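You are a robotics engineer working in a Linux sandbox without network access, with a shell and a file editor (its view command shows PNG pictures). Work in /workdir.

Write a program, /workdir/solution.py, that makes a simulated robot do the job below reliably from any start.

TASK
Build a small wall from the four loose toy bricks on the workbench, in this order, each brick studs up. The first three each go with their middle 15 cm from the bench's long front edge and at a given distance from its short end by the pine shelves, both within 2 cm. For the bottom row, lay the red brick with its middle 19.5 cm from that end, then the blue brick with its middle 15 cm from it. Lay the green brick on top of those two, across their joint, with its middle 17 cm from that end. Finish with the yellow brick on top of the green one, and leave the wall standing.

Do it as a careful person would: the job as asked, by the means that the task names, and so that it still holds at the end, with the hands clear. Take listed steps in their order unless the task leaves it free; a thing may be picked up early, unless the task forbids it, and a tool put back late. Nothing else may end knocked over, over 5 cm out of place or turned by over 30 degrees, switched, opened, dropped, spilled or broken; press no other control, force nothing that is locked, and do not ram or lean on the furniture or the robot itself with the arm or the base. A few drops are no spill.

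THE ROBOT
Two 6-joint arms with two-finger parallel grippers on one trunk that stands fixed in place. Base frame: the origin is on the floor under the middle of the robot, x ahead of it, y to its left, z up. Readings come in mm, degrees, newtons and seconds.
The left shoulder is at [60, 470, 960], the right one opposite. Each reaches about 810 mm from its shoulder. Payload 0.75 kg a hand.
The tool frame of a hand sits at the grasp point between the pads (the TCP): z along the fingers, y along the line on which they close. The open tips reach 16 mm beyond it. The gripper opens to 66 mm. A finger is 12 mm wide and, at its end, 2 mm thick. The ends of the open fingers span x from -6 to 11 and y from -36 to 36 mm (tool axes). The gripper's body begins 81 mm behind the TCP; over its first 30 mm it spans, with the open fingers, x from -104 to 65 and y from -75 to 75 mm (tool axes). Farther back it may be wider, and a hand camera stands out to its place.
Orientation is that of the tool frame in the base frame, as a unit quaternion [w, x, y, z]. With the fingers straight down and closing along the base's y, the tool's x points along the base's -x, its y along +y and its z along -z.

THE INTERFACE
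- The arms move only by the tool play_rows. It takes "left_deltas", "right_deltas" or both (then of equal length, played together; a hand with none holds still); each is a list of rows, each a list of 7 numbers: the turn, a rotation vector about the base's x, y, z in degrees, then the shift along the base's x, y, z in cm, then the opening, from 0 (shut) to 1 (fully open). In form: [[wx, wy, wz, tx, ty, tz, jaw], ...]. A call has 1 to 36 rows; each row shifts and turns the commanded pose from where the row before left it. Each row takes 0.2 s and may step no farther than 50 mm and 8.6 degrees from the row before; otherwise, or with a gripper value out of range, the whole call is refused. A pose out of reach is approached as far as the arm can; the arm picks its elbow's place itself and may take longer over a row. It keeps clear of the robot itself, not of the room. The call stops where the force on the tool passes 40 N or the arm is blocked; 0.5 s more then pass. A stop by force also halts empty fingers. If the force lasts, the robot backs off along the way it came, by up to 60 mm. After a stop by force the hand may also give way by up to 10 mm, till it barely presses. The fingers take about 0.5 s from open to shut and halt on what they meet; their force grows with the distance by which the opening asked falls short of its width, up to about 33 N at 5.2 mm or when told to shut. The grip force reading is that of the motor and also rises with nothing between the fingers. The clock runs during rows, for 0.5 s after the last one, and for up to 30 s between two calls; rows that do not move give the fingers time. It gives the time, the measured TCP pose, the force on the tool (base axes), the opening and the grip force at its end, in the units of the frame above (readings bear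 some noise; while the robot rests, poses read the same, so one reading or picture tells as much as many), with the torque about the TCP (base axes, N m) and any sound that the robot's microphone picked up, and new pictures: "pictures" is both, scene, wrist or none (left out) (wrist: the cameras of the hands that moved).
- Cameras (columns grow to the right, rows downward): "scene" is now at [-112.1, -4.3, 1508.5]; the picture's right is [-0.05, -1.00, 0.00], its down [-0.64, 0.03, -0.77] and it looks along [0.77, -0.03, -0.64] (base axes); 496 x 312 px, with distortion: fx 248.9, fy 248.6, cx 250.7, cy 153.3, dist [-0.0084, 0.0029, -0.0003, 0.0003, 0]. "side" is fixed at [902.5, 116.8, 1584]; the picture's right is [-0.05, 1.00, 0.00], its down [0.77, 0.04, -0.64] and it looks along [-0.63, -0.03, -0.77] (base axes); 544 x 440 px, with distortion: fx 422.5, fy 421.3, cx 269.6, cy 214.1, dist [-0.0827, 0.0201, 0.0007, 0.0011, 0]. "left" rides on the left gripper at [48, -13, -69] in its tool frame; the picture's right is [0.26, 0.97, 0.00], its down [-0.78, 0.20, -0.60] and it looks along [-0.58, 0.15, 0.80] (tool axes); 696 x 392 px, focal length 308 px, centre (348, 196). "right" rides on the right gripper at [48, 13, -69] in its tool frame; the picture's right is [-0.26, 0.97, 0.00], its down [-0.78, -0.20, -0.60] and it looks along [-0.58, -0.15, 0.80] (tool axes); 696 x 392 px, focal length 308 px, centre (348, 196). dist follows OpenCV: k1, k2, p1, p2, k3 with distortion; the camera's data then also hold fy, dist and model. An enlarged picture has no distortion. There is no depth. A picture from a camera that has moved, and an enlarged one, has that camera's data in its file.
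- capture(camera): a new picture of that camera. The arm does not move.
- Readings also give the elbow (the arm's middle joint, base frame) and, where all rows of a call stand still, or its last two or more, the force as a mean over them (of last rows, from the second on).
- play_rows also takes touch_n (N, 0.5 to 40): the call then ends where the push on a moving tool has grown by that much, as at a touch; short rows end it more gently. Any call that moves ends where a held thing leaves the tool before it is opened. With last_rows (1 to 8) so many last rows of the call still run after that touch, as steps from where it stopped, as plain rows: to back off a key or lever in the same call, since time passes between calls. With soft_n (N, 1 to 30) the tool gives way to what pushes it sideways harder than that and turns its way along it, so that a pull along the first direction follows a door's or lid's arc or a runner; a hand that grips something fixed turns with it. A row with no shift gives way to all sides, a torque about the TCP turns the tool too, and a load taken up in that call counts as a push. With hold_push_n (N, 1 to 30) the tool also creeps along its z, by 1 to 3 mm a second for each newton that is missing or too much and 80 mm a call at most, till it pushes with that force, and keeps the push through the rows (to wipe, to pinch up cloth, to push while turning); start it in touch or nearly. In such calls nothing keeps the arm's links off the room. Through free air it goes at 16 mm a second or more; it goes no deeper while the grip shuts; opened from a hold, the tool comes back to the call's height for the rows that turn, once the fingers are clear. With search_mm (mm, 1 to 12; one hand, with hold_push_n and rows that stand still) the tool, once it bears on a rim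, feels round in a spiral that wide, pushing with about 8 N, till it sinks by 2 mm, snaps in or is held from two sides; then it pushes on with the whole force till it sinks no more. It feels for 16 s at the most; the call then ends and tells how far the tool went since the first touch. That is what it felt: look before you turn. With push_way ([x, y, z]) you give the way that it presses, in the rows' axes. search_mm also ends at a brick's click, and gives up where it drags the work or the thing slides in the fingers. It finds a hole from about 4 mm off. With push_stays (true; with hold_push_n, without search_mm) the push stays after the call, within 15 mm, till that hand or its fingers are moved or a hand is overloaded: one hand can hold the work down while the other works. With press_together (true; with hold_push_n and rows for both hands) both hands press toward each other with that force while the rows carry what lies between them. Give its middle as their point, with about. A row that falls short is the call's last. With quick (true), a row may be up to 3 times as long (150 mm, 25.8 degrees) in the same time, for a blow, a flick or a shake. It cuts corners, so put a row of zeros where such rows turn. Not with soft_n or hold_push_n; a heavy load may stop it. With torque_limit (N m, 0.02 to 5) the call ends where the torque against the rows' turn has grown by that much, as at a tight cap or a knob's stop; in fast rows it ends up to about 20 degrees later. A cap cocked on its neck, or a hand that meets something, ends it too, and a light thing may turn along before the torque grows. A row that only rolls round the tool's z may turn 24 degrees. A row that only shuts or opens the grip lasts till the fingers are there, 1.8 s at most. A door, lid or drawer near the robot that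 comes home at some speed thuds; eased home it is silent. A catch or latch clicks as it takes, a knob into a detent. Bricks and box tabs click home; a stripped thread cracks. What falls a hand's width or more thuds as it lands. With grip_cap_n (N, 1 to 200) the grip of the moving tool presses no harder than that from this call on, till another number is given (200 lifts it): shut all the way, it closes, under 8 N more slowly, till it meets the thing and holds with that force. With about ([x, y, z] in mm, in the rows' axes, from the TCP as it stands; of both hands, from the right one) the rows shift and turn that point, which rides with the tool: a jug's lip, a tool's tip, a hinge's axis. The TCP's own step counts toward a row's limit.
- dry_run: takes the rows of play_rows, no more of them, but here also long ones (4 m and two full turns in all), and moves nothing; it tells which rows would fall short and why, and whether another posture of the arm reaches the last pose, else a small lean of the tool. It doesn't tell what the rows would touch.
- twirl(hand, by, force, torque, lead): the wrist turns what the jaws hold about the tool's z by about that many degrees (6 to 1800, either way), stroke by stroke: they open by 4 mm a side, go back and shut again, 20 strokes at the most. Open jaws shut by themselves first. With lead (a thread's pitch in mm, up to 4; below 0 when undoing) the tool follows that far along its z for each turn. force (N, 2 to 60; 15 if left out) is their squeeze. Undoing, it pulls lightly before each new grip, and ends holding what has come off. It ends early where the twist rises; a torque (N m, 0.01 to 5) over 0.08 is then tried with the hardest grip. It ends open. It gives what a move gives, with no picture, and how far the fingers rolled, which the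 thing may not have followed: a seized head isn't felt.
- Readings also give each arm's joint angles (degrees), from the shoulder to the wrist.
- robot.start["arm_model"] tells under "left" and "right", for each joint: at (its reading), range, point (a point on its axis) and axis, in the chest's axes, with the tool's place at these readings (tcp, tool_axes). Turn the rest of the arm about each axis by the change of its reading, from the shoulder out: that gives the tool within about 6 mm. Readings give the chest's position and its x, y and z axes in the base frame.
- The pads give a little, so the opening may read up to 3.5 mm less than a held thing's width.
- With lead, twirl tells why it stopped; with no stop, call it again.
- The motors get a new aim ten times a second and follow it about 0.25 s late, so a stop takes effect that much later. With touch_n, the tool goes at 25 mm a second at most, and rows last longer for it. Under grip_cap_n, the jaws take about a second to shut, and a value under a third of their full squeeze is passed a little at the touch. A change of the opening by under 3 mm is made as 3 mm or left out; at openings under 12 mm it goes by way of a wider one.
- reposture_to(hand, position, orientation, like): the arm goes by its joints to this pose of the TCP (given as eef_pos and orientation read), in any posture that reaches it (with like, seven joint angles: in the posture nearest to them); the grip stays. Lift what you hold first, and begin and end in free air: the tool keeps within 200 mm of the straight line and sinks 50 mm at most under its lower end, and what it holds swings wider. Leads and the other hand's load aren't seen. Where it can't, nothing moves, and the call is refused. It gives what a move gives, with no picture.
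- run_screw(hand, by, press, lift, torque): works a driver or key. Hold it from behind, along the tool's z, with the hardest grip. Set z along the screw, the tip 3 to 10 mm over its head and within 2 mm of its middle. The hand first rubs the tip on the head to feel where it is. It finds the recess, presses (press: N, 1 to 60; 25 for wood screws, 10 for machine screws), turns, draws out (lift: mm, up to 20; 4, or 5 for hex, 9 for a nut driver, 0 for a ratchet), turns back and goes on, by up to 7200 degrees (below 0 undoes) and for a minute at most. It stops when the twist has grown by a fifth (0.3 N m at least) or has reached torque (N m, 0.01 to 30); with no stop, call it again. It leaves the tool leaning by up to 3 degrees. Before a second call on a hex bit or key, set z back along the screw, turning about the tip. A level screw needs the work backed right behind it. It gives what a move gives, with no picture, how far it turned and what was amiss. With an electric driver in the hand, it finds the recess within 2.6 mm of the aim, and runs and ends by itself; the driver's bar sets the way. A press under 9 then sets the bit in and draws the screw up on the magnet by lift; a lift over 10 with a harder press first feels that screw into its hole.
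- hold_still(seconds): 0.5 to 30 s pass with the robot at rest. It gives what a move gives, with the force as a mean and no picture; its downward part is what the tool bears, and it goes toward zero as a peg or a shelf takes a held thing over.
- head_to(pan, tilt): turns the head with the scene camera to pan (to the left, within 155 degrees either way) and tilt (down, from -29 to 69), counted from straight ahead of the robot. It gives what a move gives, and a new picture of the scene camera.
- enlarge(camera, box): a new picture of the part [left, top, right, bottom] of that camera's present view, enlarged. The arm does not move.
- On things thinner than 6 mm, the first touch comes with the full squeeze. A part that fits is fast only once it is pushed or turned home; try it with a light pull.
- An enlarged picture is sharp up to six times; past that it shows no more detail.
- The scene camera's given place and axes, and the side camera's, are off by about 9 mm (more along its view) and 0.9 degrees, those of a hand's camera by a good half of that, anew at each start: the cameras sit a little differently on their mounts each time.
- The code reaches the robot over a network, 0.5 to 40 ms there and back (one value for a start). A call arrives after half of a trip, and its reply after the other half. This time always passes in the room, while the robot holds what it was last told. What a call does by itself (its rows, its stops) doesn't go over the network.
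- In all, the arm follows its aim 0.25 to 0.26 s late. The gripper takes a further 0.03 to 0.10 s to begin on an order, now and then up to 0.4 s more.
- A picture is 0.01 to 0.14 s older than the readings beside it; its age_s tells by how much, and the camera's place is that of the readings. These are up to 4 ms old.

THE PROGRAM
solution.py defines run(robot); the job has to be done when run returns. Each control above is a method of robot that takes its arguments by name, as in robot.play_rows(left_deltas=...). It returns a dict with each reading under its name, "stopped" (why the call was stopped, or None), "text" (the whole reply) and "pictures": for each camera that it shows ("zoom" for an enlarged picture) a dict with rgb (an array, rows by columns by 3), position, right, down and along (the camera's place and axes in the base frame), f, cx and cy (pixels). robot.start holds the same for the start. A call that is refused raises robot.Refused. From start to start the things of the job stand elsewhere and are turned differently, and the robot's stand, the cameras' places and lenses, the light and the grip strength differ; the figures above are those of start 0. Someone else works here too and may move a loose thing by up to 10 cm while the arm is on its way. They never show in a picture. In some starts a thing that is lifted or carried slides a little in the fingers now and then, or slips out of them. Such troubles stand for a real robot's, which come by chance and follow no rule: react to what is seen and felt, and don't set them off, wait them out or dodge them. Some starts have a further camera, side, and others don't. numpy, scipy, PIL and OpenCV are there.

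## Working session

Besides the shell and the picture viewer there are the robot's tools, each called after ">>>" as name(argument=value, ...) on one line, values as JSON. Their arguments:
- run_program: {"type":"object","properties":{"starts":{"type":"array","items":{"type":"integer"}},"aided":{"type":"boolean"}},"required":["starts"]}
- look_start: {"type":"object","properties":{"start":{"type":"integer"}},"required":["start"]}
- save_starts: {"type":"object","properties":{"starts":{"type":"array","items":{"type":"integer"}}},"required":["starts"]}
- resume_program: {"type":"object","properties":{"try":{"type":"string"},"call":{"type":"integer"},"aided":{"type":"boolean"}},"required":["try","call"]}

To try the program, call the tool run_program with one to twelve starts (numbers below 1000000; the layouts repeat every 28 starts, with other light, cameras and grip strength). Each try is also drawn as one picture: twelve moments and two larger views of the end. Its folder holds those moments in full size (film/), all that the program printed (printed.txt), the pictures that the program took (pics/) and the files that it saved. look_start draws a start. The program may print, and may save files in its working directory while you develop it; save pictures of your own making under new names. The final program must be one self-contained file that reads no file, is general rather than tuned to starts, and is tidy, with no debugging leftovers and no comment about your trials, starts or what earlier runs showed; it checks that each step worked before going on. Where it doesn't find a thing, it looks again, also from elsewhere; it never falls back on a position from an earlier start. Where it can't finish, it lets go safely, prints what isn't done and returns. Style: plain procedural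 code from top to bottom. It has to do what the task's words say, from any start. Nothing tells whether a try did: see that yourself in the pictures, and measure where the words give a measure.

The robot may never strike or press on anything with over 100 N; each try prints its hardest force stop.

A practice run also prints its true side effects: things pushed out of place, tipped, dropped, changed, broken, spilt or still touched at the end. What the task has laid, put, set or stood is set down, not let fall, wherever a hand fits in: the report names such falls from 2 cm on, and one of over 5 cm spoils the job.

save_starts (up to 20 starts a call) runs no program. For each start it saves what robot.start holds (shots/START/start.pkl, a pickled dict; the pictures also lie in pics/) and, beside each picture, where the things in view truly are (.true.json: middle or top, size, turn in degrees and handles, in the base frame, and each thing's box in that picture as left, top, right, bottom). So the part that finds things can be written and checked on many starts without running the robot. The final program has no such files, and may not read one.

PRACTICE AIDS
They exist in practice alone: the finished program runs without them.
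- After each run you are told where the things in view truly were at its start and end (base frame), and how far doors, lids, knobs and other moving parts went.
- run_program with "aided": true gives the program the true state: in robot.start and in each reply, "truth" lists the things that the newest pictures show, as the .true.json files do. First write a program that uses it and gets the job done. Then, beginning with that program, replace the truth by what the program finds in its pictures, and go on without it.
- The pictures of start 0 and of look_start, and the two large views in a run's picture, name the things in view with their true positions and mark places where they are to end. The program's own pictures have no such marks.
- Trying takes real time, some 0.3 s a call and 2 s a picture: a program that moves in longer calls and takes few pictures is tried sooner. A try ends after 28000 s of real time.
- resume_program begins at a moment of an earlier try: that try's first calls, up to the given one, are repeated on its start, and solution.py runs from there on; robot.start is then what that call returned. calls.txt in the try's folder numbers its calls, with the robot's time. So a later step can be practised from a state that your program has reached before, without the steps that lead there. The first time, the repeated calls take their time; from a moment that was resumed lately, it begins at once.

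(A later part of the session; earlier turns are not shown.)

```bash
cd /workdir && ls my my/parts && wc -l my/parts/* && cat my/build.py && cat my/parts/00_head.py my/parts/10_geom.py
```

```text
my:
a1.py
a2.py
a3.py
b1.py
badmoves.pkl
build.py
c1.py
c2.py
cases.pkl
cases3.pkl
col.py
crop.py
dev.py
dev_old.py
e1.py
e2.py
ed.py
ev.pkl
ev.py
evshow.py
f1.py
fitcam.py
good_021.py
good_035.py
head.py
kin0.py
lay.py
lg.sh
lg2.sh
ls.py
mkcases.py
mont.py
o1.py
o2.py
o3.py
o4.py
o5.py
obs.pkl
parts
parts_v1
parts_v2
prof.npy
res.py
right_a.png
rp.py
s1.py
scene_a.png
side_a.png
t.py
t1.png
t_b2.py
t_b3.py
t_bench.py
t_ext.py
t_ext2.py
t_f.py
t_h.py
t_lag.py
t_lag2.py
tile.py
win.sh
x_drop.py
x_round.py
x_sweep.py
x_tip.py

my/parts:
00_head.py
10_geom.py
20_vision.py
30_state.py
40_survey.py
50_motion.py
60_plan.py
70_task.py
90_debug.py
   53 my/parts/00_head.py
  150 my/parts/10_geom.py
  230 my/parts/20_vision.py
  183 my/parts/30_state.py
  236 my/parts/40_survey.py
  164 my/parts/50_motion.py
  276 my/parts/60_plan.py
  346 my/parts/70_task.py
   58 my/parts/90_debug.py
 1696 total
import glob,sys,re
final='final' in sys.argv
s=''.join(open(f).read() for f in sorted(glob.glob('/workdir/my/parts/*.py')) if not(final and 'debug' in f))
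if final:
    s=''.join(l for l in s.splitlines(True) if not re.match(r'\s*debug\w*\(',l)).replace(' as refusal','').rstrip()+'\n'
for a in sys.argv[1:]:
    if a.endswith('.py'): s+=open(a).read()
open('/workdir/my/dev.py' if 'dev' in sys.argv else '/workdir/solution.py','w').write(s)
"""Builds a small wall from four toy bricks on the workbench.

The head camera finds the bench's corner, the bricks and the clutter. One Kalman filter holds
their places together with the errors of the head and of the arms' joints, and every picture
refines it. The main loop looks at what lies where, plans one move of one brick (to the wall,
out of the way, or to a spot where it can be gripped better), makes it, and looks again.
"""
import itertools

import cv2
import numpy as np
from numpy.linalg import inv, norm, solve
from scipy.spatial.transform import Rotation

# The task: order, distances from the bench's short end and front edge, and row of each brick.
COLOURS = ("red", "blue", "green", "yellow")
FROM_END = dict(red=195.0, blue=150.0, green=170.0, yellow=170.0)
FROM_FRONT = 150.0
ROW = dict(red=0, blue=0, green=1, yellow=2)

# A brick's frame lies in the middle of its underside, x along it and z toward the studs.
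LENGTH, WIDTH, HEIGHT, BODY, STUD, PITCH = 40.0, 20.0, 14.0, 11.9, 5.0, 10.0
MIDDLE = np.array([0, 0, HEIGHT / 2])
# Turns that put a brick on each of its faces, studs up first, and turns of a brick that leans on something.
FACES = ((0, 0, 0), (90, 0, 0), (-90, 0, 0), (180, 0, 0), (0, 90, 0), (0, -90, 0))
LEANS = ((30, 0, 0), (-30, 0, 0), (60, 0, 0), (-60, 0, 0), (0, 25, 0), (0, -25, 0))
LEAST_LEAN = 13.0  # a brick that rests on another leans more than this

USUAL_BENCH_HEIGHT = 850.0  # a first guess only; the height is measured
ROUNDING = 6.0  # the top's front edge is rounded: it turns dark this far beyond where the flat ends
CLUTTER_HEIGHT = 55.0
SHELF_SETBACK = 350  # past the short end, the hand stays nearer to the front than this, clear of the shelves
MAP_SIZE, MAP_RIM = (760, 600), 150  # the plan of the bench top, and how far it extends past the edges
TIP = np.array([4.0, 0.0, 14.0])  # the point between the fingertips, in the tool frame
FINGER_TAPER = 0.445  # the slope of a finger's outer face
HAND_SIGHT = 270.0  # from farther off, a hand's camera can't tell a brick from another thing of its colour
FULL_OPENING = 66.0
JAW_ROOM = 13.0  # how much wider than the brick the fingers come down
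SHUT_FINGER = 5.0  # how thick a finger is where it meets a brick's top edge
FINGER_ROOM = 8.0  # how much wider the joint is left while a finger is in it
SKEWS = (0, -10, 10, -20, 20)  # at the limit of reach the fingers may come askew and turn the brick as they shut
EXTRA_MOVE = 2.5  # what the planner counts for putting a brick down and gripping it anew
SWEEP = 32.0  # how far a finger sweeps to bring a brick nearer that can't be gripped
MOST_MOVES, MOST_FAILURES = 32, 12
SLOPE = 0.7  # the hand comes down moving outward by this share, so that no joint stops and sticks
# Where friction and weight leave each joint, relative to its command, after moving up or down.
JOINT_LAG = np.array([[-0.13, 0.4, -0.05, -0.12, -0.2, -0.17], [0.12, 2.9, 0.8, 0.12, 0.3, 0.17]])

# The filter's state: joint and tool errors of each arm, the head camera's error,
# the bench's corner (x, y, z, yaw), and each brick's offset from where it was last put or found.
SIZES = dict(left=12, right=12, head=6, bench=4, red=6, blue=6, green=6, yellow=6)
SLOT = dict(zip(SIZES, np.split(np.arange(sum(SIZES.values())), np.cumsum(list(SIZES.values())))))


# ---------------------------------------------------------------- geometry
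# Poses are 4 x 4 matrices, lengths are in mm and angles in degrees.

def rotation(vector):
    return cv2.Rodrigues(np.radians(np.asarray(vector, float)))[0]


def rotation_vector(matrix):
    return Rotation.from_matrix(matrix[:3, :3]).as_rotvec(degrees=True)


def pose(place=(0, 0, 0), turn=None):
    result = np.eye(4)
    result[:3, 3] = place
    if turn is not None:
        result[:3, :3] = turn
    return result


def flat_pose(x, y, z, yaw):
    return pose((x, y, z), rotation((0, 0, yaw)))


def bearing(vector):
    return np.degrees(np.arctan2(vector[1], vector[0]))


def yaw_of(matrix):
    return bearing(matrix[:, 0])


def lean_of(matrix):
    return np.degrees(np.arccos(np.clip(matrix[2, 2], -1, 1)))


def wrap(angle, period=360):
    return (angle + period / 2) % period - period / 2


def apply(matrix, points):
    return np.asarray(points, float) @ matrix[:3, :3].T + matrix[:3, 3]


def shifted(matrix, shift):
    return pose(shift) @ matrix


def nudged(matrix, change):
    """The pose after a shift and a turn (six numbers) in its own axes."""
    return matrix @ pose(change[:3], rotation(change[3:]))


def difference(start, end):
    """The six numbers with which nudged() takes start to end."""
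    step = inv(start) @ end
    return np.r_[step[:3, 3], rotation_vector(step)]


def ramp(value, low, high):
    return np.clip((value - low) / (high - low), 0, 1)


def box(low, high):
    return np.array(list(itertools.product(*zip(low, high))), float)


def solid(pieces):
    """Faces and edges of a body made of convex pieces whose 8 corners are ordered as in box()."""
    faces = [(0, 1, 3, 2), (4, 5, 7, 6), (0, 1, 5, 4), (2, 3, 7, 6), (0, 2, 6, 4), (1, 3, 7, 5)]
    corners = np.array(pieces, float)
    quads = corners[:, faces]
    normals = np.cross(quads[:, :, 2] - quads[:, :, 0], quads[:, :, 3] - quads[:, :, 1])
    normals /= norm(normals, axis=2, keepdims=True)
    normals *= np.sign(np.sum(normals * (quads.mean(2) - corners.mean(1, keepdims=True)), 2, keepdims=True))
    ends, sides = [], []
    for a, b in itertools.combinations(range(6), 2):
        shared = sorted(set(faces[a]) & set(faces[b]))
        if shared:
            ends.extend(corners[:, shared])
            sides.extend(normals[:, [a, b]])
    return dict(corners=corners, normals=normals, offsets=np.sum(normals * quads.mean(2), 2),
                ends=np.array(ends), sides=np.array(sides))


def brick_solid():
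    studs = [box((x - STUD / 2, y - STUD / 2, BODY), (x + STUD / 2, y + STUD / 2, HEIGHT))
             for x in PITCH * np.array([-1.5, -0.5, 0.5, 1.5]) for y in PITCH * np.array([-0.5, 0.5])]
    return solid([box((-LENGTH / 2, -WIDTH / 2, 0), (LENGTH / 2, WIDTH / 2, BODY))] + studs)


def is_hidden(points, eye, body):
    """Which points the body hides from the eye, all in the body's frame."""
    height = np.einsum("pfk,nk->npf", body["normals"], points) - body["offsets"] + 0.05
    slope = np.einsum("pfk,nk->npf", body["normals"], eye - points)
    crossing = -height / np.where(np.abs(slope) < 1e-9, 1e-9, slope)
    enters = np.where(slope < 0, crossing, 0).max(2).clip(0)
    leaves = np.where(slope < 0, 1, crossing).min(2).clip(max=1)
    return (enters < leaves).any(1)


def finger_pieces(opening, length, margin=0.0):
    """The last stretch of each wedge-shaped finger, in the tool frame."""
    return [[(x + dx * back, side * (opening / 2 + y + dy * back), TIP[2] - back)
             for x, dx in ((-1 - margin, -0.354), (9 + margin, 0.197))
             for y, dy in ((0, 0.095), (1.6 + margin, FINGER_TAPER))
             for back in (length, -margin)] for side in (1, -1)]


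def brick_points(step=6.0):
    """Points all over a brick's bounding box."""
    spans = ((-LENGTH / 2, LENGTH / 2), (-WIDTH / 2, WIDTH / 2), (0, HEIGHT))
    return np.array(list(itertools.product(*(np.linspace(a, b, int((b - a) / step) + 1) for a, b in spans))))


def pitched(grip, angle):
    """A held brick's pose in the tool frame after it has swung about the line between the fingertips."""
    return pose(TIP, rotation((0, angle, 0))) @ pose(-TIP) @ grip


def centred(grip, flush):
    """A brick's pose in the tool frame once the fingers have shut on it, flush with its faces or on its corners."""
    across = grip[:3, np.argmax(np.abs(grip[1, :3]))]
    turn = rotation(flush * np.degrees(np.arcsin(np.cross(across, (0, np.sign(across[1]), 0)))))
    return pose(apply(grip, MIDDLE) * (1, 0, 1), turn @ grip[:3, :3]) @ pose(-MIDDLE)


def lowest(where):
    return apply(where, brick_points(HEIGHT))[:, 2].min()


def resting(turn):
    """The pose of a brick so turned, with its middle over the origin and its lowest corner at height zero."""
    turned = pose(turn=rotation(turn)) @ pose(-MIDDLE)
    return shifted(turned, (0, 0, -lowest(turned)))


def face_of(where):
    """The one of FACES that a brick most nearly lies on."""
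    return max(FACES, key=lambda face: where[2, :3] @ rotation(face)[2])


def laid_flat(where, height):
    """The nearest pose in which a brick lies on a face at this height."""
    rest = resting(face_of(where))
    return flat_pose(*apply(where, MIDDLE)[:2], height, yaw_of(where @ inv(rest))) @ rest


BRICK = brick_solid()
```

```bash
cd /workdir && cat my/parts/70_task.py
```

```text
# ---------------------------------------------------------------- picking and laying

def is_holding(arm):
    return arm["width"] > HEIGHT / 2


def route(world, arm, target):
    """Poses that lead up, across and down to a target, no higher than the things on the way call for."""
    layers = brick_layers(world, world["bricks"]) + clutter_layers(world)
    points = np.vstack(hand_points(arm, max(arm["width"], arm["opening"])))
    heights, room = (40, 55, 70, 85), 20
    if arm["held"]:
        points, heights, room = np.vstack([points, apply(arm["grip"], brick_points())]), (14, 25, 32, 39), 11
    start = tool_pose(arm, world["state"])
    halfway = (apply(start, TIP) + apply(target, TIP)) / 2
    distance = min(norm((halfway - arm["shoulder"])[:2]), 640)
    detours = [[]] + [[toward(world, arm, halfway, distance - nearer, 0, 22)] for nearer in (0, 50)]
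    routes = []
    for height, detour in itertools.product(heights, detours):
        stops = [shifted(tool, (0, 0, max(height - placed(world, tool, points)[:, 2].min(), 0)))
                 for tool in [start] + detour + [target]]
        way = np.array([tool for a, b in zip(stops, stops[1:]) for tool in between(a, b, 8)])
        places = placed(world, way, points)
        too_near = (room - np.minimum(clearance(places, layers), places[..., 2].min(-1))).clip(0)
        cost = height / 20 + len(detour) + 0.05 * np.sum(too_near ** 2) + np.isinf(posture_cost(arm, way)).sum()
        routes.append((cost, stops + [target]))
    return min(routes, key=lambda choice: choice[0])[1]


def travel(world, arm, target):
    """Goes to a pose; tells whether it got there, with what it holds."""
    for _ in range(3):
        if move(world, arm, route(world, arm, target), 12 if arm["held"] else 20):
            return True
        if arm["held"] and not is_holding(arm):
            break
    return False


def rise(world, arm, height):
    return move(world, arm, [above(arm, tool_pose(arm, world["state"]), height, 0)], 4)


def park(world, arm):
    if not travel(world, arm, rest_pose(world, arm)):
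        rise(world, arm, 80)
        command_joints(world, arm, arm["rest"])


def sight_grip(world, view, arm):
    """Measures how the held brick sits in the fingers, where it may have slid or turned."""
    fit = fit_held(view, arm["held"], arm["mount"], arm["grip"], blockers(world, view, arm["held"]))
    debug_fit(world, view, arm["held"], fit, "held")
    if fit:
        debug("   grip change", difference(arm["grip"], inv(arm["mount"]) @ fit["pose"]).round(1), "width", arm["width"], level=int(norm(difference(arm["grip"], inv(arm["mount"]) @ fit["pose"])) < 3))
        arm["grip"] = view["arm"]["grip"] = inv(arm["mount"]) @ fit["pose"]
    return fit is not None


def look(world, arm, wanted=None):
    """Takes a picture with the hand and learns from it; gives the bricks that it shows.

    A brick that doesn't show as expected is sought in the rest of the picture, the wanted one in all of it."""
    view, seen = hand_view(world, arm), []
    if arm["held"] and is_holding(arm) and sight_grip(world, view, arm):
        seen.append(arm["held"])
    eye = view_pose(view, world["state"])[:3, 3]
    for colour in sorted(world["bricks"], key=lambda colour: -norm(brick_pose(world, colour)[:3, 3] - eye)):
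        if sight_brick(world, view, colour):
            seen.append(colour)
    for colour in COLOURS:
        if colour not in seen and colour != arm["held"] and find_brick(world, view, colour, colour != wanted):
            seen.append(colour)
            debug("REFOUND", colour, bench_place(world, brick_pose(world, colour)[:3, 3]), round(lean_of(brick_pose(world, colour))))
    debug_view(world, view)
    return seen


def hover(world, arm, from_end, from_front, height):
    """Holds the hand so that its camera sees the fingers against a place on the bench."""
    target = on_bench(world, from_end, from_front)[:3, 3]
    distance = min(norm((target - arm["shoulder"])[:2]) - height - 40, 570)
    return travel(world, arm, toward(world, arm, target, distance, height, 10))


def calibrate(world, arm):
    """Over bare wood, finds how the hand's camera sits relative to its fingers."""
    for place in ((200, 110, 130), (300, 90, 110), (120, 90, 110), (380, 150, 90)):
        if not hover(world, arm, *place):
            continue
        shots = []
        for opening in (24, 45, FULL_OPENING):
            set_jaws(world, arm, opening)
            shots.append((hand_view(world, arm), arm["width"]))
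        mount = fit_fingers(shots, arm["given_mount"])
        debug("mount", arm["hand"], None if mount is None else difference(arm["given_mount"], mount).round(1))
        if mount is not None:
            arm["mount"], arm["calibrated"] = mount, True
            look(world, arm)
            return


def seek(world, colour):
    """Looks for a missing brick farther along the bench with the head, then from each hand."""
    for place in ((480, 130), (250, 330), (50, 60), (200, 130)):
        target = on_bench(world, *place)[:3, 3]
        turn_head(world, target)
        if colour not in world["bricks"]:
            find_brick(world, head_view(world, target, 800), colour)
    for arm in world["arms"]:
        if colour in world["bricks"]:
            break
        if not arm["calibrated"]:
            calibrate(world, arm)
        for place in ((180, 200), (340, 200), (60, 200), (200, 60)):
            if colour not in world["bricks"] and hover(world, arm, *place, 90):
                look(world, arm)
        park(world, arm)


def is_clear(world, arm, tool, opening, colours):
    """Whether the hand, with what it holds, would stay off these bricks at a pose."""
    points = hand_points(arm, opening) + ((apply(arm["grip"], brick_points()),) if arm["held"] else ())
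    return clearance(placed(world, tool, np.vstack(points)), brick_layers(world, colours)) > 0


def approach(world, arm, plan):
    """Comes down on a brick in steps, looking after each; tells whether the hand is where the plan has it."""
    colour = plan["colour"]
    planned = brick_pose(world, colour) @ plan["grasp"]
    arm["opening"] = FULL_OPENING
    if not travel(world, arm, above(arm, planned, 45)):
        return False
    seen = look(world, arm, colour)
    arm["opening"] = plan["opening"]
    for height, slack in ((20, (2.5, 3)), (0, (2, 1.2))):
        for tries in range(4):
            grasp = brick_pose(world, colour) @ plan["grasp"]
            if colour not in seen or norm(difference(planned, grasp)) > 20:
                debug("PICK: seen", colour in seen, difference(planned, grasp))
                return False
            if not is_clear(world, arm, grasp, arm["opening"], other_bricks(world, colour)):
                debug("PICK: not clear")
                return False
            debug("  pick", height, tip_error(world, arm, above(arm, grasp, height)).round(1), level=1)
            if is_at(world, arm, above(arm, grasp, height), np.add(slack, 0.6 * tries)):
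                break
            if tries == 3 or not settle(world, arm, above(arm, grasp, height), slack):
                return False
            seen = look(world, arm, colour)
    return True


def pick(world, arm, plan):
    """Grips a brick and lifts it a little; tells whether it is felt and seen between the fingers."""
    colour = plan["colour"]
    if not approach(world, arm, plan):
        return False
    set_jaws(world, arm, 0)
    debug("  gripped", arm["width"])
    if abs(arm["width"] - plan["size"]) > 5:
        set_jaws(world, arm, plan["opening"])
        return False
    grip = inv(tool_pose(arm, world["state"])) @ brick_pose(world, colour)
    arm["held"], arm["grip"] = colour, centred(grip, flush=arm["width"] < plan["size"])
    del world["bricks"][colour]
    world["set_down"].discard(colour)
    return rise(world, arm, 10) and colour in look(world, arm)


def push(world, arm, plan):
    """Lowers a finger beside a brick and slides it along the bench; tells whether it is seen to have moved."""
    colour = plan["colour"]
    if not approach(world, arm, plan):
        return False
    before = brick_pose(world, colour)
    start = before @ plan["grasp"]
    move(world, arm, [shifted(start, plan["push"])], 2, learn=False)
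    debug("  pushed", tip_error(world, arm, shifted(start, plan["push"])), arm["force"])
    set_brick(world, colour, shifted(before, 0.6 * plan["push"]), norm(plan["push"]) * np.array([0.4, 0.4, 0, 0, 0, 0.6]))
    move(world, arm, [shifted(start, 0.7 * plan["push"] + (0, 0, 2))], 2, learn=False)
    rise(world, arm, 20)
    return colour in look(world, arm, colour) and norm(difference(before, brick_pose(world, colour))) > 4


def holding_at(world, arm, poses, extra_cost, colours):
    """The one of these poses, either end first, at which the held brick is best put down; or None.

    Where it has turned in the fingers, it may be put down on an edge, to settle as they open."""
    pitches = np.array([0, -7, 7, -14, 14])
    grips = np.array([pitched(arm["grip"], pitch) for pitch in pitches])
    ends = np.array([np.eye(4), flat_pose(0, 0, 0, 180)])
    tools = np.array(poses)[:, None, None] @ ends[:, None] @ inv(grips)
    costs = hand_cost(world, arm, tools, arm["width"] + 6, brick_layers(world, colours), clutter_layers(world))
    costs += np.reshape(extra_cost, (-1, 1, 1)) + np.abs(pitches) / 3
    if not np.isfinite(costs).any():
        return None
    choice, end, pitch = np.unravel_index(np.argmin(costs), costs.shape)
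    where = tools[choice, end, pitch] @ arm["grip"]
    return shifted(where, (0, 0, lowest(poses[choice]) - lowest(where)))


def touch_down(world, arm, tool):
    """Lowers the held brick in small steps until the tool is at a pose or held up; tells whether it is down."""
    gap = -tip_error(world, arm, tool)[2]
    for height in np.arange(gap - 2, -9, -2):
        went = move(world, arm, [above(arm, tool, height, 0)], 1.1, learn=False)
        gap = -tip_error(world, arm, tool)[2]
        debug("   down", round(height, 1), "gap", tip_error(world, arm, tool).round(1), arm["force"], level=1)
        if not went or gap < 0 or gap - height > np.interp(gap, (2, 5), (1.5, 11)):
            break
    return gap < 3.5


def let_go(world, arm):
    """Opens the fingers a little and lifts the hand off the brick; tells whether it is then seen lying."""
    colour, where = arm["held"], tool_pose(arm, world["state"]) @ arm["grip"]
    for other in world["bricks"]:
        if norm(brick_pose(world, other)[:3, 3] - where[:3, 3]) < 2 * LENGTH:
            loosen(world, other, (1.5, 1.5, 0, 0, 0, 2))
    levels = [bench_height(world) + row * HEIGHT for row in rows_at(world, colour, apply(where, MIDDLE))]
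    level = min(levels, key=lambda level: abs(level - lowest(where)))
    set_brick(world, colour, laid_flat(where, level), (2, 2, 0.2, 0.3, 0.3, 4))
    debug("  down at", bench_place(world, where[:3, 3]), round(lean_of(where)))
    world["set_down"].add(colour)
    arm["held"] = None
    set_jaws(world, arm, arm["width"] + 7)
    rise(world, arm, 22)
    return colour in look(world, arm)


def lay(world, arm, goal, colours):
    """Carries the held brick to goal(), lines it up by sight, clear of these bricks, sets it down and lets go."""
    colour, grip = arm["held"], None
    for tries in range(8):
        if grip is None or norm(difference(grip, arm["grip"])) > 6:
            where, grip = holding_at(world, arm, [goal()], 0, colours), arm["grip"]
            if where is None or not travel(world, arm, above(arm, where @ inv(grip), 12)):
                debug("LAY: no pose", where is None)
                return False
            manner = inv(goal()) @ where
        else:
            tool = goal() @ manner @ inv(arm["grip"])
            if not is_clear(world, arm, tool, arm["width"], colours):
                debug("LAY: not clear")
                return False
            debug("  lay", tip_error(world, arm, above(arm, tool, 4, 0)).round(1), level=1)
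            if is_at(world, arm, above(arm, tool, 4, 0), (1.1 + 0.3 * tries, 2)):
                return touch_down(world, arm, tool) and is_holding(arm) and let_go(world, arm)
            settle(world, arm, above(arm, tool, 4, 0), (1.0 + 0.3 * tries, 1.5))
        if colour not in look(world, arm):
            debug("LAY: not seen")
            return False
    return False


def put_aside(world, arm):
    """Sets the held brick down at a free spot nearby or, failing that, right under the hand."""
    held = tool_pose(arm, world["state"]) @ arm["grip"]
    spots, cost = free_spots(world, world["bricks"], face_of(held))
    spot = holding_at(world, arm, spots, cost + norm(spots[:, :3, 3] - held[:3, 3], axis=1) / 60, world["bricks"])
    if spot is not None:
        travel(world, arm, above(arm, spot @ inv(arm["grip"]), 10))
    if is_holding(arm):
        tool = tool_pose(arm, world["state"])
        touch_down(world, arm, above(arm, tool, bench_height(world) - lowest(tool @ arm["grip"]) - 1, 0))
        let_go(world, arm)


def make_move(world, plan, laid):
    """Picks a brick up and lays it at the wall or at a free spot; tells whether all went as planned."""
    arm, colour = plan["arm"], plan["colour"]
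    to_wall = plan["spot"] is None
    finger_in_joint = to_wall and colour == "blue" and plan["size"] == LENGTH
    others = [other for other in other_bricks(world, colour) if not (to_wall and other in laid)]
    spot = None if to_wall else inv(bench_pose(world["state"])) @ plan["spot"]

    def goal():
        if to_wall:
            return wall_pose(world, colour, laid) @ pose((-FINGER_ROOM * finger_in_joint, 0, 0))
        return bench_pose(world["state"]) @ spot

    done = pick(world, arm, plan) and lay(world, arm, goal, others)
    debug("MOVE", "done" if done else "FAILED", arm["held"], arm["width"], level=3 * done)
    if arm["held"] and is_holding(arm):
        put_aside(world, arm)
    arm["held"] = None
    if done and finger_in_joint:
        push(world, arm, plan_closing(world, arm, laid))
    return done


# ---------------------------------------------------------------- the job

def locate_bench(world):
    """Draws both arms in and looks around until the bench's corner is measured."""
    for arm in world["arms"]:
        arm["rest"] = inverse(arm, rest_pose(world, arm), arm["joints"])
        if not command_joints(world, arm, arm["rest"]):
            follow(world, arm, np.linspace(arm["joints"], arm["rest"], 15))
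    for ahead, left in ((480, 50), (400, -100), (400, 200), (650, 0), (550, -250), (550, 300)):
        target = (ahead, left, bench_height(world))
        turn_head(world, target)
        if find_bench(world, head_view(world, target, 480)):
            return True
    return False


def build_wall(world):
    """Looks, plans one move and makes it, over and over; gives the laid bricks and what stopped the work."""
    laid, setbacks = [], 0
    for moves_left in range(MOST_MOVES, -1, -1):
        survey(world)
        laid = laid_bricks(world, laid)
        if len(laid) == len(COLOURS):
            return laid, None
        colour = COLOURS[len(laid)]
        if not moves_left or setbacks > 3 or len(world["failures"]) > MOST_FAILURES:
            break
        plan = next_move(world, laid) if colour in world["bricks"] else None
        debug_plan(world, plan, laid)
        if plan is None:
            setbacks += 1
            if colour not in world["bricks"]:
                seek(world, colour)
        elif plan["arm"]["calibrated"]:
            if not (push(world, plan["arm"], plan) if "push" in plan else make_move(world, plan, laid)):
                world["failures"].append(plan)
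                loosen(world, plan["arm"]["hand"], [0.3] * 6)
            park(world, plan["arm"])
        for arm in [plan["arm"]] if plan else world["arms"]:
            if not arm["calibrated"]:
                calibrate(world, arm)
                park(world, arm)
    return laid, f"the {colour} brick " + ("could not be laid" if colour in world["bricks"] else "was not found")


def run(robot):
    world = make_world(robot)
    laid, trouble = build_wall(world) if locate_bench(world) else ([], "the bench's corner was not found")
    if trouble:
        print(f"Not done: {trouble}. Not in the wall: {', '.join(COLOURS[len(laid):])}.")
    for colour in laid:
        from_end, from_front, _ = bench_place(world, brick_pose(world, colour)[:3, 3]) / 10
        print(f"{colour}: row {ROW[colour] + 1}, {from_end:.1f} cm from the end, {from_front:.1f} cm from the front")
```

```bash
cd /workdir && cat my/parts/50_motion.py my/parts/30_state.py
```

```text
# ---------------------------------------------------------------- moving an arm

def read_arm(arm, reply):
    """Takes over the readings; the tool's place is read more finely than the joints, so it refines them."""
    hand = arm["hand"]
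    joints = np.array(reply[hand + "_joint angles"], float)[arm["moving"]]
    tool, slopes = forward(arm, joints)
    miss = reply[hand + "_eef_pos"] - tool[:3, 3]
    arm["joints"] = joints + slopes[:3].T @ solve(slopes[:3] @ slopes[:3].T + 5 * np.eye(3), miss)
    arm["width"], arm["force"] = reply[hand + "_gripper_width"], np.array(reply[hand + "_ft_force"], float)


def lag_scale(arm, joints):
    """The shoulder's friction grows with its load, and so with how far out the wrist is."""
    wrist = apply(forward(arm, joints)[0], (0, 0, -arm["links"][2]))
    return np.array([1, 0.2 + 0.85 * norm((wrist - arm["shoulder"])[:2]) / arm["links"][:2].sum(), 1, 1, 1, 1])


def slack_aim(arm):
    """The command that holds the joints where they are without urging them either way."""
    return arm["joints"] - arm["lag"].mean(0) * lag_scale(arm, arm["joints"])


def command_joints(world, arm, aim):
    """Commands these joint angles outright, so that the command from which rows start is known."""
    tool = forward(arm, aim)[0]
    like = np.zeros(7)
    like[arm["moving"]] = aim
    turn = np.roll(Rotation.from_matrix(tool[:3, :3]).as_quat(), 1)
    try:
        reply = world["robot"].reposture_to(hand=arm["hand"], position=tool[:3, 3].tolist(),
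                                            orientation=turn.tolist(), like=like.tolist())
    except world["robot"].Refused as refusal:
        debug("REFUSED", refusal)
        return False
    arm["aim"] = aim
    read_arm(arm, reply)
    return reply["stopped"] is None


def play(world, arm, aims, rest=1):
    """Plays a list of joint commands as rows; tells whether all of them ran."""
    rows, last, jaw = [], forward(arm, arm["aim"])[0], float(np.clip(arm["opening"] / FULL_OPENING, 0, 1))
    for aim in aims:
        tool = forward(arm, aim)[0]
        step = pose_error(last, tool)
        count = int(max(norm(step[:3]) / 45, norm(step[3:]) / 8)) + 1
        rows += [[*(step[3:] / count).tolist(), *(step[:3] / count / 10).tolist(), jaw]] * count
        arm["aim"], last = aim, tool
    rows += [[0.0] * 6 + [jaw]] * rest
    for first in range(0, len(rows), 36):
        reply = world["robot"].play_rows(**{arm["hand"] + "_deltas": rows[first:first + 36]})
        read_arm(arm, reply)
        debug_reply(world, arm, reply)
        if reply["stopped"]:
            arm["aim"] = slack_aim(arm)
            command_joints(world, arm, arm["aim"])
            return False
    return True


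def set_jaws(world, arm, opening):
    arm["opening"] = opening
    play(world, arm, [], rest=4)


def follow(world, arm, path, learn=True):
    """Takes the joints along a path, leading each by the lag that its friction causes."""
    here, turned_at, aim, aims = arm["joints"], arm["joints"], slack_aim(arm), []
    ways, each = np.full(6, -1), np.arange(6)
    for joints in path:
        moves = np.abs(joints - here) > 0.04
        new_ways = np.where(moves, joints < here, ways)
        lag = arm["lag"][new_ways, each] * lag_scale(arm, joints)
        ready = np.where(new_ways != ways, here - lag, aim)
        if np.abs(ready - (aim if aims else arm["aim"])).max() > 0.8:
            aims.append(aim + 0.85 * (ready - aim))
        turned_at = np.where(new_ways != ways, here, turned_at)
        aim, here, ways = np.where(moves, joints - lag, aim), np.where(moves, joints, here), new_ways
        aims.append(aim)
    if not play(world, arm, aims):
        return False
    surprise = (arm["joints"] - arm["aim"]) / lag_scale(arm, arm["joints"]) - arm["lag"][ways, each]
    arm["lag"] += 0.2 * np.clip(surprise, -0.6, 0.6) * (learn & (np.abs(here - turned_at) > 0.6))
    return True


def between(start, end, stride):
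    """Tool poses on the way from start to end, with the fingertips on a straight line."""
    first, last = apply(start, TIP), apply(end, TIP)
    turn = pose_error(start, end)[3:]
    count = int(max(norm(last - first) / stride, norm(turn) / 5)) + 1
    return [pose(first + share * (last - first), rotation(share * turn) @ start[:3, :3]) @ pose(-TIP)
            for share in np.arange(1, count + 1) / count]


def move(world, arm, targets, stride=16.0, learn=True):
    """Moves the tool through true poses; tells whether it could and did."""
    path, last = [arm["joints"]], tool_pose(arm, world["state"])
    for target in targets:
        for tool in between(last, target, stride):
            path.append(joints_for(world, arm, tool, path[-1]))
            if path[-1] is None:
                debug("OUT OF REACH", tool[:3, 3])
                return False
        last = target
    return follow(world, arm, path[1:], learn)


def tip_error(world, arm, target):
    return pose_error(tool_pose(arm, world["state"]) @ pose(TIP), target @ pose(TIP))


def is_at(world, arm, target, slack):
    error = tip_error(world, arm, target)
    return norm(error[:2]) < slack[0] and abs(error[2]) < slack[1] and norm(error[3:]) < 3


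def above(arm, target, height, sideways=0.3):
    """The pose at this height on the slope down to a target; it slants but little toward either finger."""
    outward = (apply(target, (0, 0, -arm["links"][2])) - arm["shoulder"])[:2]
    slant, closing = -SLOPE * outward / norm(outward), target[:2, 1]
    slant += closing * (np.clip(slant @ closing, -sideways, sideways) - slant @ closing)
    return shifted(target, np.r_[max(height - 1, 0) * slant, height])


def settle(world, arm, target, slack):
    """Comes down on a pose until within (sideways, vertical) slack, each time from higher up and less strictly."""
    for tries in range(4):
        if is_at(world, arm, target, np.multiply(slack, 0.75 + 0.25 * tries)):
            break
        height = max(-tip_error(world, arm, target)[2] - 4, 6 + 3 * tries)
        if not move(world, arm, [above(arm, target, height), target], 4):
            return False
        debug("   settle", tip_error(world, arm, target).round(1), arm["force"], level=1)
    return True


def hand_view(world, arm):
    """A picture from the hand. The joints' errors drift with posture, so they are less sure than at the last one."""
    drift = np.sqrt(5e-4 + 2e-4 * norm(arm["joints"] - arm["last_seen"]))
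    loosen(world, arm["hand"], drift * np.array([1, 1, 1, 2, 2, 2]))
    arm["last_seen"] = arm["joints"]
    picture = world["robot"].capture(camera=arm["hand"])["pictures"][arm["hand"]]
    return dict(make_view(picture), arm=dict(arm))


def pointing(tip, heading, tilt):
    """The tool with its fingertips at a point, pointing down and tilted toward a heading."""
    return pose(tip, rotation((0, 0, heading)) @ rotation((0, 180 - tilt, 0))) @ pose(-TIP)


def toward(world, arm, target, distance, height, tilt):
    """The tool at a distance from its shoulder on the way to a target, at a height over the bench."""
    way = (target - arm["shoulder"])[:2] / norm((target - arm["shoulder"])[:2])
    tip = np.r_[arm["shoulder"][:2] + distance * way, bench_height(world) + height]
    return pointing(tip, bearing(way), tilt)


def rest_pose(world, arm):
    """Drawn in toward the shoulder, out of the head's view of the bench and out of the other arm's way."""
    return toward(world, arm, np.array([550.0, 0, 0]), 250, 160, 0)


# ---------------------------------------------------------------- the arms' kinematics

def make_arm(start, hand):
    model = start["arm_model"][hand]
    chest = pose(start["chest position"], np.array(start["chest axes"]).T)
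    moving = [k for k, (low, high) in enumerate(model["range"]) if high > low]
    axes = np.array(model["axis"])[moving] @ chest[:3, :3].T
    points = apply(chest, np.array(model["point"])[moving])
    tool = chest @ pose(model["tcp"], Rotation.from_matrix(np.array(model["tool_axes"]).T).as_matrix())
    at, mount = np.array(model["at"])[moving], inv(camera_pose(start["pictures"][hand])) @ tool
    return dict(hand=hand, moving=moving, axes=axes / norm(axes, axis=1, keepdims=True), points=points,
                tool=tool, at=at, joints=at, aim=at, last_seen=at, lag=JOINT_LAG.copy(), shoulder=points[1],
                links=norm(np.diff([points[1], points[2], points[4], tool[:3, 3]], axis=0), axis=1),
                mount=mount, given_mount=mount, calibrated=False, rest=at,
                opening=FULL_OPENING, width=start[hand + "_gripper_width"], force=np.zeros(3), held=None, grip=None)


def forward(arm, joints):
    """The tool's pose at these joint angles, and its shift and turn per degree of each joint."""
    chain, axes, points = np.eye(4), [], []
    for axis, point, angle in zip(arm["axes"], arm["points"], joints - arm["at"]):
        axes.append(chain[:3, :3] @ axis)
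        points.append(apply(chain, point))
        turn = rotation(axis * angle)
        chain = chain @ pose(point - turn @ point, turn)
    tool = chain @ arm["tool"]
    return tool, np.vstack([np.radians(np.cross(axes, tool[:3, 3] - points)).T, np.transpose(axes)])


def pose_error(tool, target):
    return np.r_[target[:3, 3] - tool[:3, 3], rotation_vector(target[:3, :3] @ tool[:3, :3].T)]


def inverse(arm, target, joints):
    """The joint angles near the given ones that put the tool at the target, or None."""
    for _ in range(80):
        tool, slopes = forward(arm, joints)
        error = pose_error(tool, target)
        if norm(error) < 0.01:
            return joints
        step = solve(slopes.T @ slopes + 1e-3 * np.eye(6), slopes.T @ error)
        joints = joints + step * min(1, 8 / np.abs(step).max())
    return None


# ---------------------------------------------------------------- what is where

def make_world(robot):
    doubts = np.zeros(sum(SIZES.values()))
    doubts[SLOT["left"]] = doubts[SLOT["right"]] = (1.5, 0.7, 0.8, 3, 2, 3, 1, 1, 1, 0.3, 0.3, 0.3)
    doubts[SLOT["head"]] = (5, 5, 8, 0.6, 0.6, 0.7)
    doubts[SLOT["bench"]] = (200, 200, 50, 20)
    state = np.zeros(len(doubts))
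    state[SLOT["bench"][2]] = USUAL_BENCH_HEIGHT
    return dict(robot=robot, arms=[make_arm(robot.start, hand) for hand in ("left", "right")],
                state=state, spread=np.diag(doubts ** 2), bricks={}, set_down=set(), failures=[],
                clutter=None, scene=robot.start["pictures"]["scene"])


def bench_pose(state):
    """The bench's frame: origin at the corner of its top, x along the front edge, z up."""
    return flat_pose(*state[SLOT["bench"]])


def bench_height(world):
    return world["state"][SLOT["bench"][2]]


def brick_pose(world, colour, state=None):
    state = world["state"] if state is None else state
    offset, anchor = state[SLOT[colour]], world["bricks"][colour]
    return pose(anchor[:3, 3] + offset[:3] + (0, 0, state[SLOT["bench"][2]]), rotation(offset[3:]) @ anchor[:3, :3])


def other_bricks(world, colour):
    return [other for other in world["bricks"] if other != colour]


def tool_pose(arm, state):
    errors = state[SLOT[arm["hand"]]]
    return nudged(forward(arm, arm["joints"] + errors[:6])[0], errors[6:])


def joints_for(world, arm, target, near):
    """The joint readings at which the tool truly is at the target, or None."""
    errors = world["state"][SLOT[arm["hand"]]]
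    joints = inverse(arm, target @ inv(nudged(np.eye(4), errors[6:])), near + errors[:6])
    return None if joints is None else joints - errors[:6]


def set_brick(world, colour, where, doubts):
    """Forgets what was known of a brick and starts again from this pose."""
    world["bricks"][colour] = shifted(where, (0, 0, -bench_height(world)))
    slot = SLOT[colour]
    world["state"][slot] = world["spread"][slot] = world["spread"][:, slot] = 0
    world["spread"][slot, slot] = np.square(doubts)


def loosen(world, part, doubts):
    """Makes the first few numbers of a part of the state less sure."""
    slot = SLOT[part][:len(doubts)]
    world["spread"][slot, slot] += np.square(doubts)


def linearise(misfit, state, parts):
    miss = misfit(state)
    slopes = np.zeros((len(miss), len(state)))
    for k in np.concatenate([SLOT[part] for part in parts]):
        slopes[:, k] = (misfit(state + 0.01 * (np.arange(len(state)) == k)) - miss) / 0.01
    return miss, slopes


def correct(world, misfit, noise, parts):
    """One iterated Kalman update that drives misfit(state) to zero; refused if too surprising."""
    before, spread = world["state"], world["spread"]
    state = before
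    for _ in range(3):
        miss, slopes = linearise(misfit, state, parts)
        news = slopes @ (state - before) - miss
        weight = inv(slopes @ spread @ slopes.T + noise)
        gain = spread @ slopes.T @ weight
        state = before + gain @ news
    debug("    surprise", parts, round(news @ weight @ news, 1), news.round(1), level=2)
    if news @ weight @ news > 30:
        return False
    keep = np.eye(len(state)) - gain @ slopes
    world["state"], world["spread"] = state, keep @ spread @ keep.T + gain @ noise @ gain.T
    return True


def view_pose(view, state):
    """Where the camera of a view truly is."""
    if view["arm"] is None:
        return nudged(view["read"], state[SLOT["head"]])
    return tool_pose(view["arm"], state) @ inv(view["arm"]["mount"])


def view_parts(view):
    return ["head" if view["arm"] is None else view["arm"]["hand"], "bench"]


def on_plane(view, state, pixels, height=0.0):
    """Where the rays through these pixels meet a level plane this high over the bench."""
    camera = view_pose(view, state)
    ways = rays(view, pixels) @ camera[:3, :3].T
    drop = state[SLOT["bench"][2]] + height - camera[2, 3]
    return camera[:3, 3] + ways * drop / np.minimum(ways[..., 2:], -0.02)


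def blockers(world, view, colour):
    """What may hide a part of this brick, with poses in the camera's frame."""
    back, arm = inv(view_pose(view, world["state"])), view["arm"]
    others = [(BRICK, back @ brick_pose(world, other)) for other in other_bricks(world, colour)]
    if arm is not None:
        others.append((solid(finger_pieces(arm["width"] - 1, 66, 0.7)), arm["mount"]))
        if arm["held"] not in (None, colour):
            others.append((BRICK, arm["mount"] @ arm["grip"]))
    return others


def brick_misfit(world, view, colour, seen):
    return lambda state: difference(seen, inv(view_pose(view, state)) @ brick_pose(world, colour, state))


def take_in(world, view, colour, fit):
    """Feeds a fitted brick into the filter."""
    ray = inv(fit["pose"])[:3, 3]
    bias = np.array([0.25, 0.25, 0.25, 0.3, 0.4, 0.5]) + np.array([0.6, 0.6, 0.6, 4.5, 1.5, 0]) * norm(ray) / 1000
    noise = inv(fit["information"] + 1e-4 * np.eye(6)) + np.diag(bias ** 2)
    noise[:3, :3] += np.outer(ray, ray) * (0.004 + 0.025 * norm(ray) / view["f"]) ** 2
    return correct(world, brick_misfit(world, view, colour, fit["pose"]), noise, view_parts(view) + [colour])


def sight_brick(world, view, colour):
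    """Looks for a brick where it is thought to be; tells whether it is there."""
    guess = inv(view_pose(view, world["state"])) @ brick_pose(world, colour)
    _, slopes = linearise(brick_misfit(world, view, colour, guess), world["state"], view_parts(view) + [colour])
    doubt = np.sqrt(np.diag(slopes @ world["spread"] @ slopes.T)).clip(max=15) + (2.5, 2.5, 1.5, 1.5, 1.5, 3)
    fit = track_brick(view, colour, guess, doubt, blockers(world, view, colour))
    debug_fit(world, view, colour, fit)
    return fit is not None and take_in(world, view, colour, fit)
```

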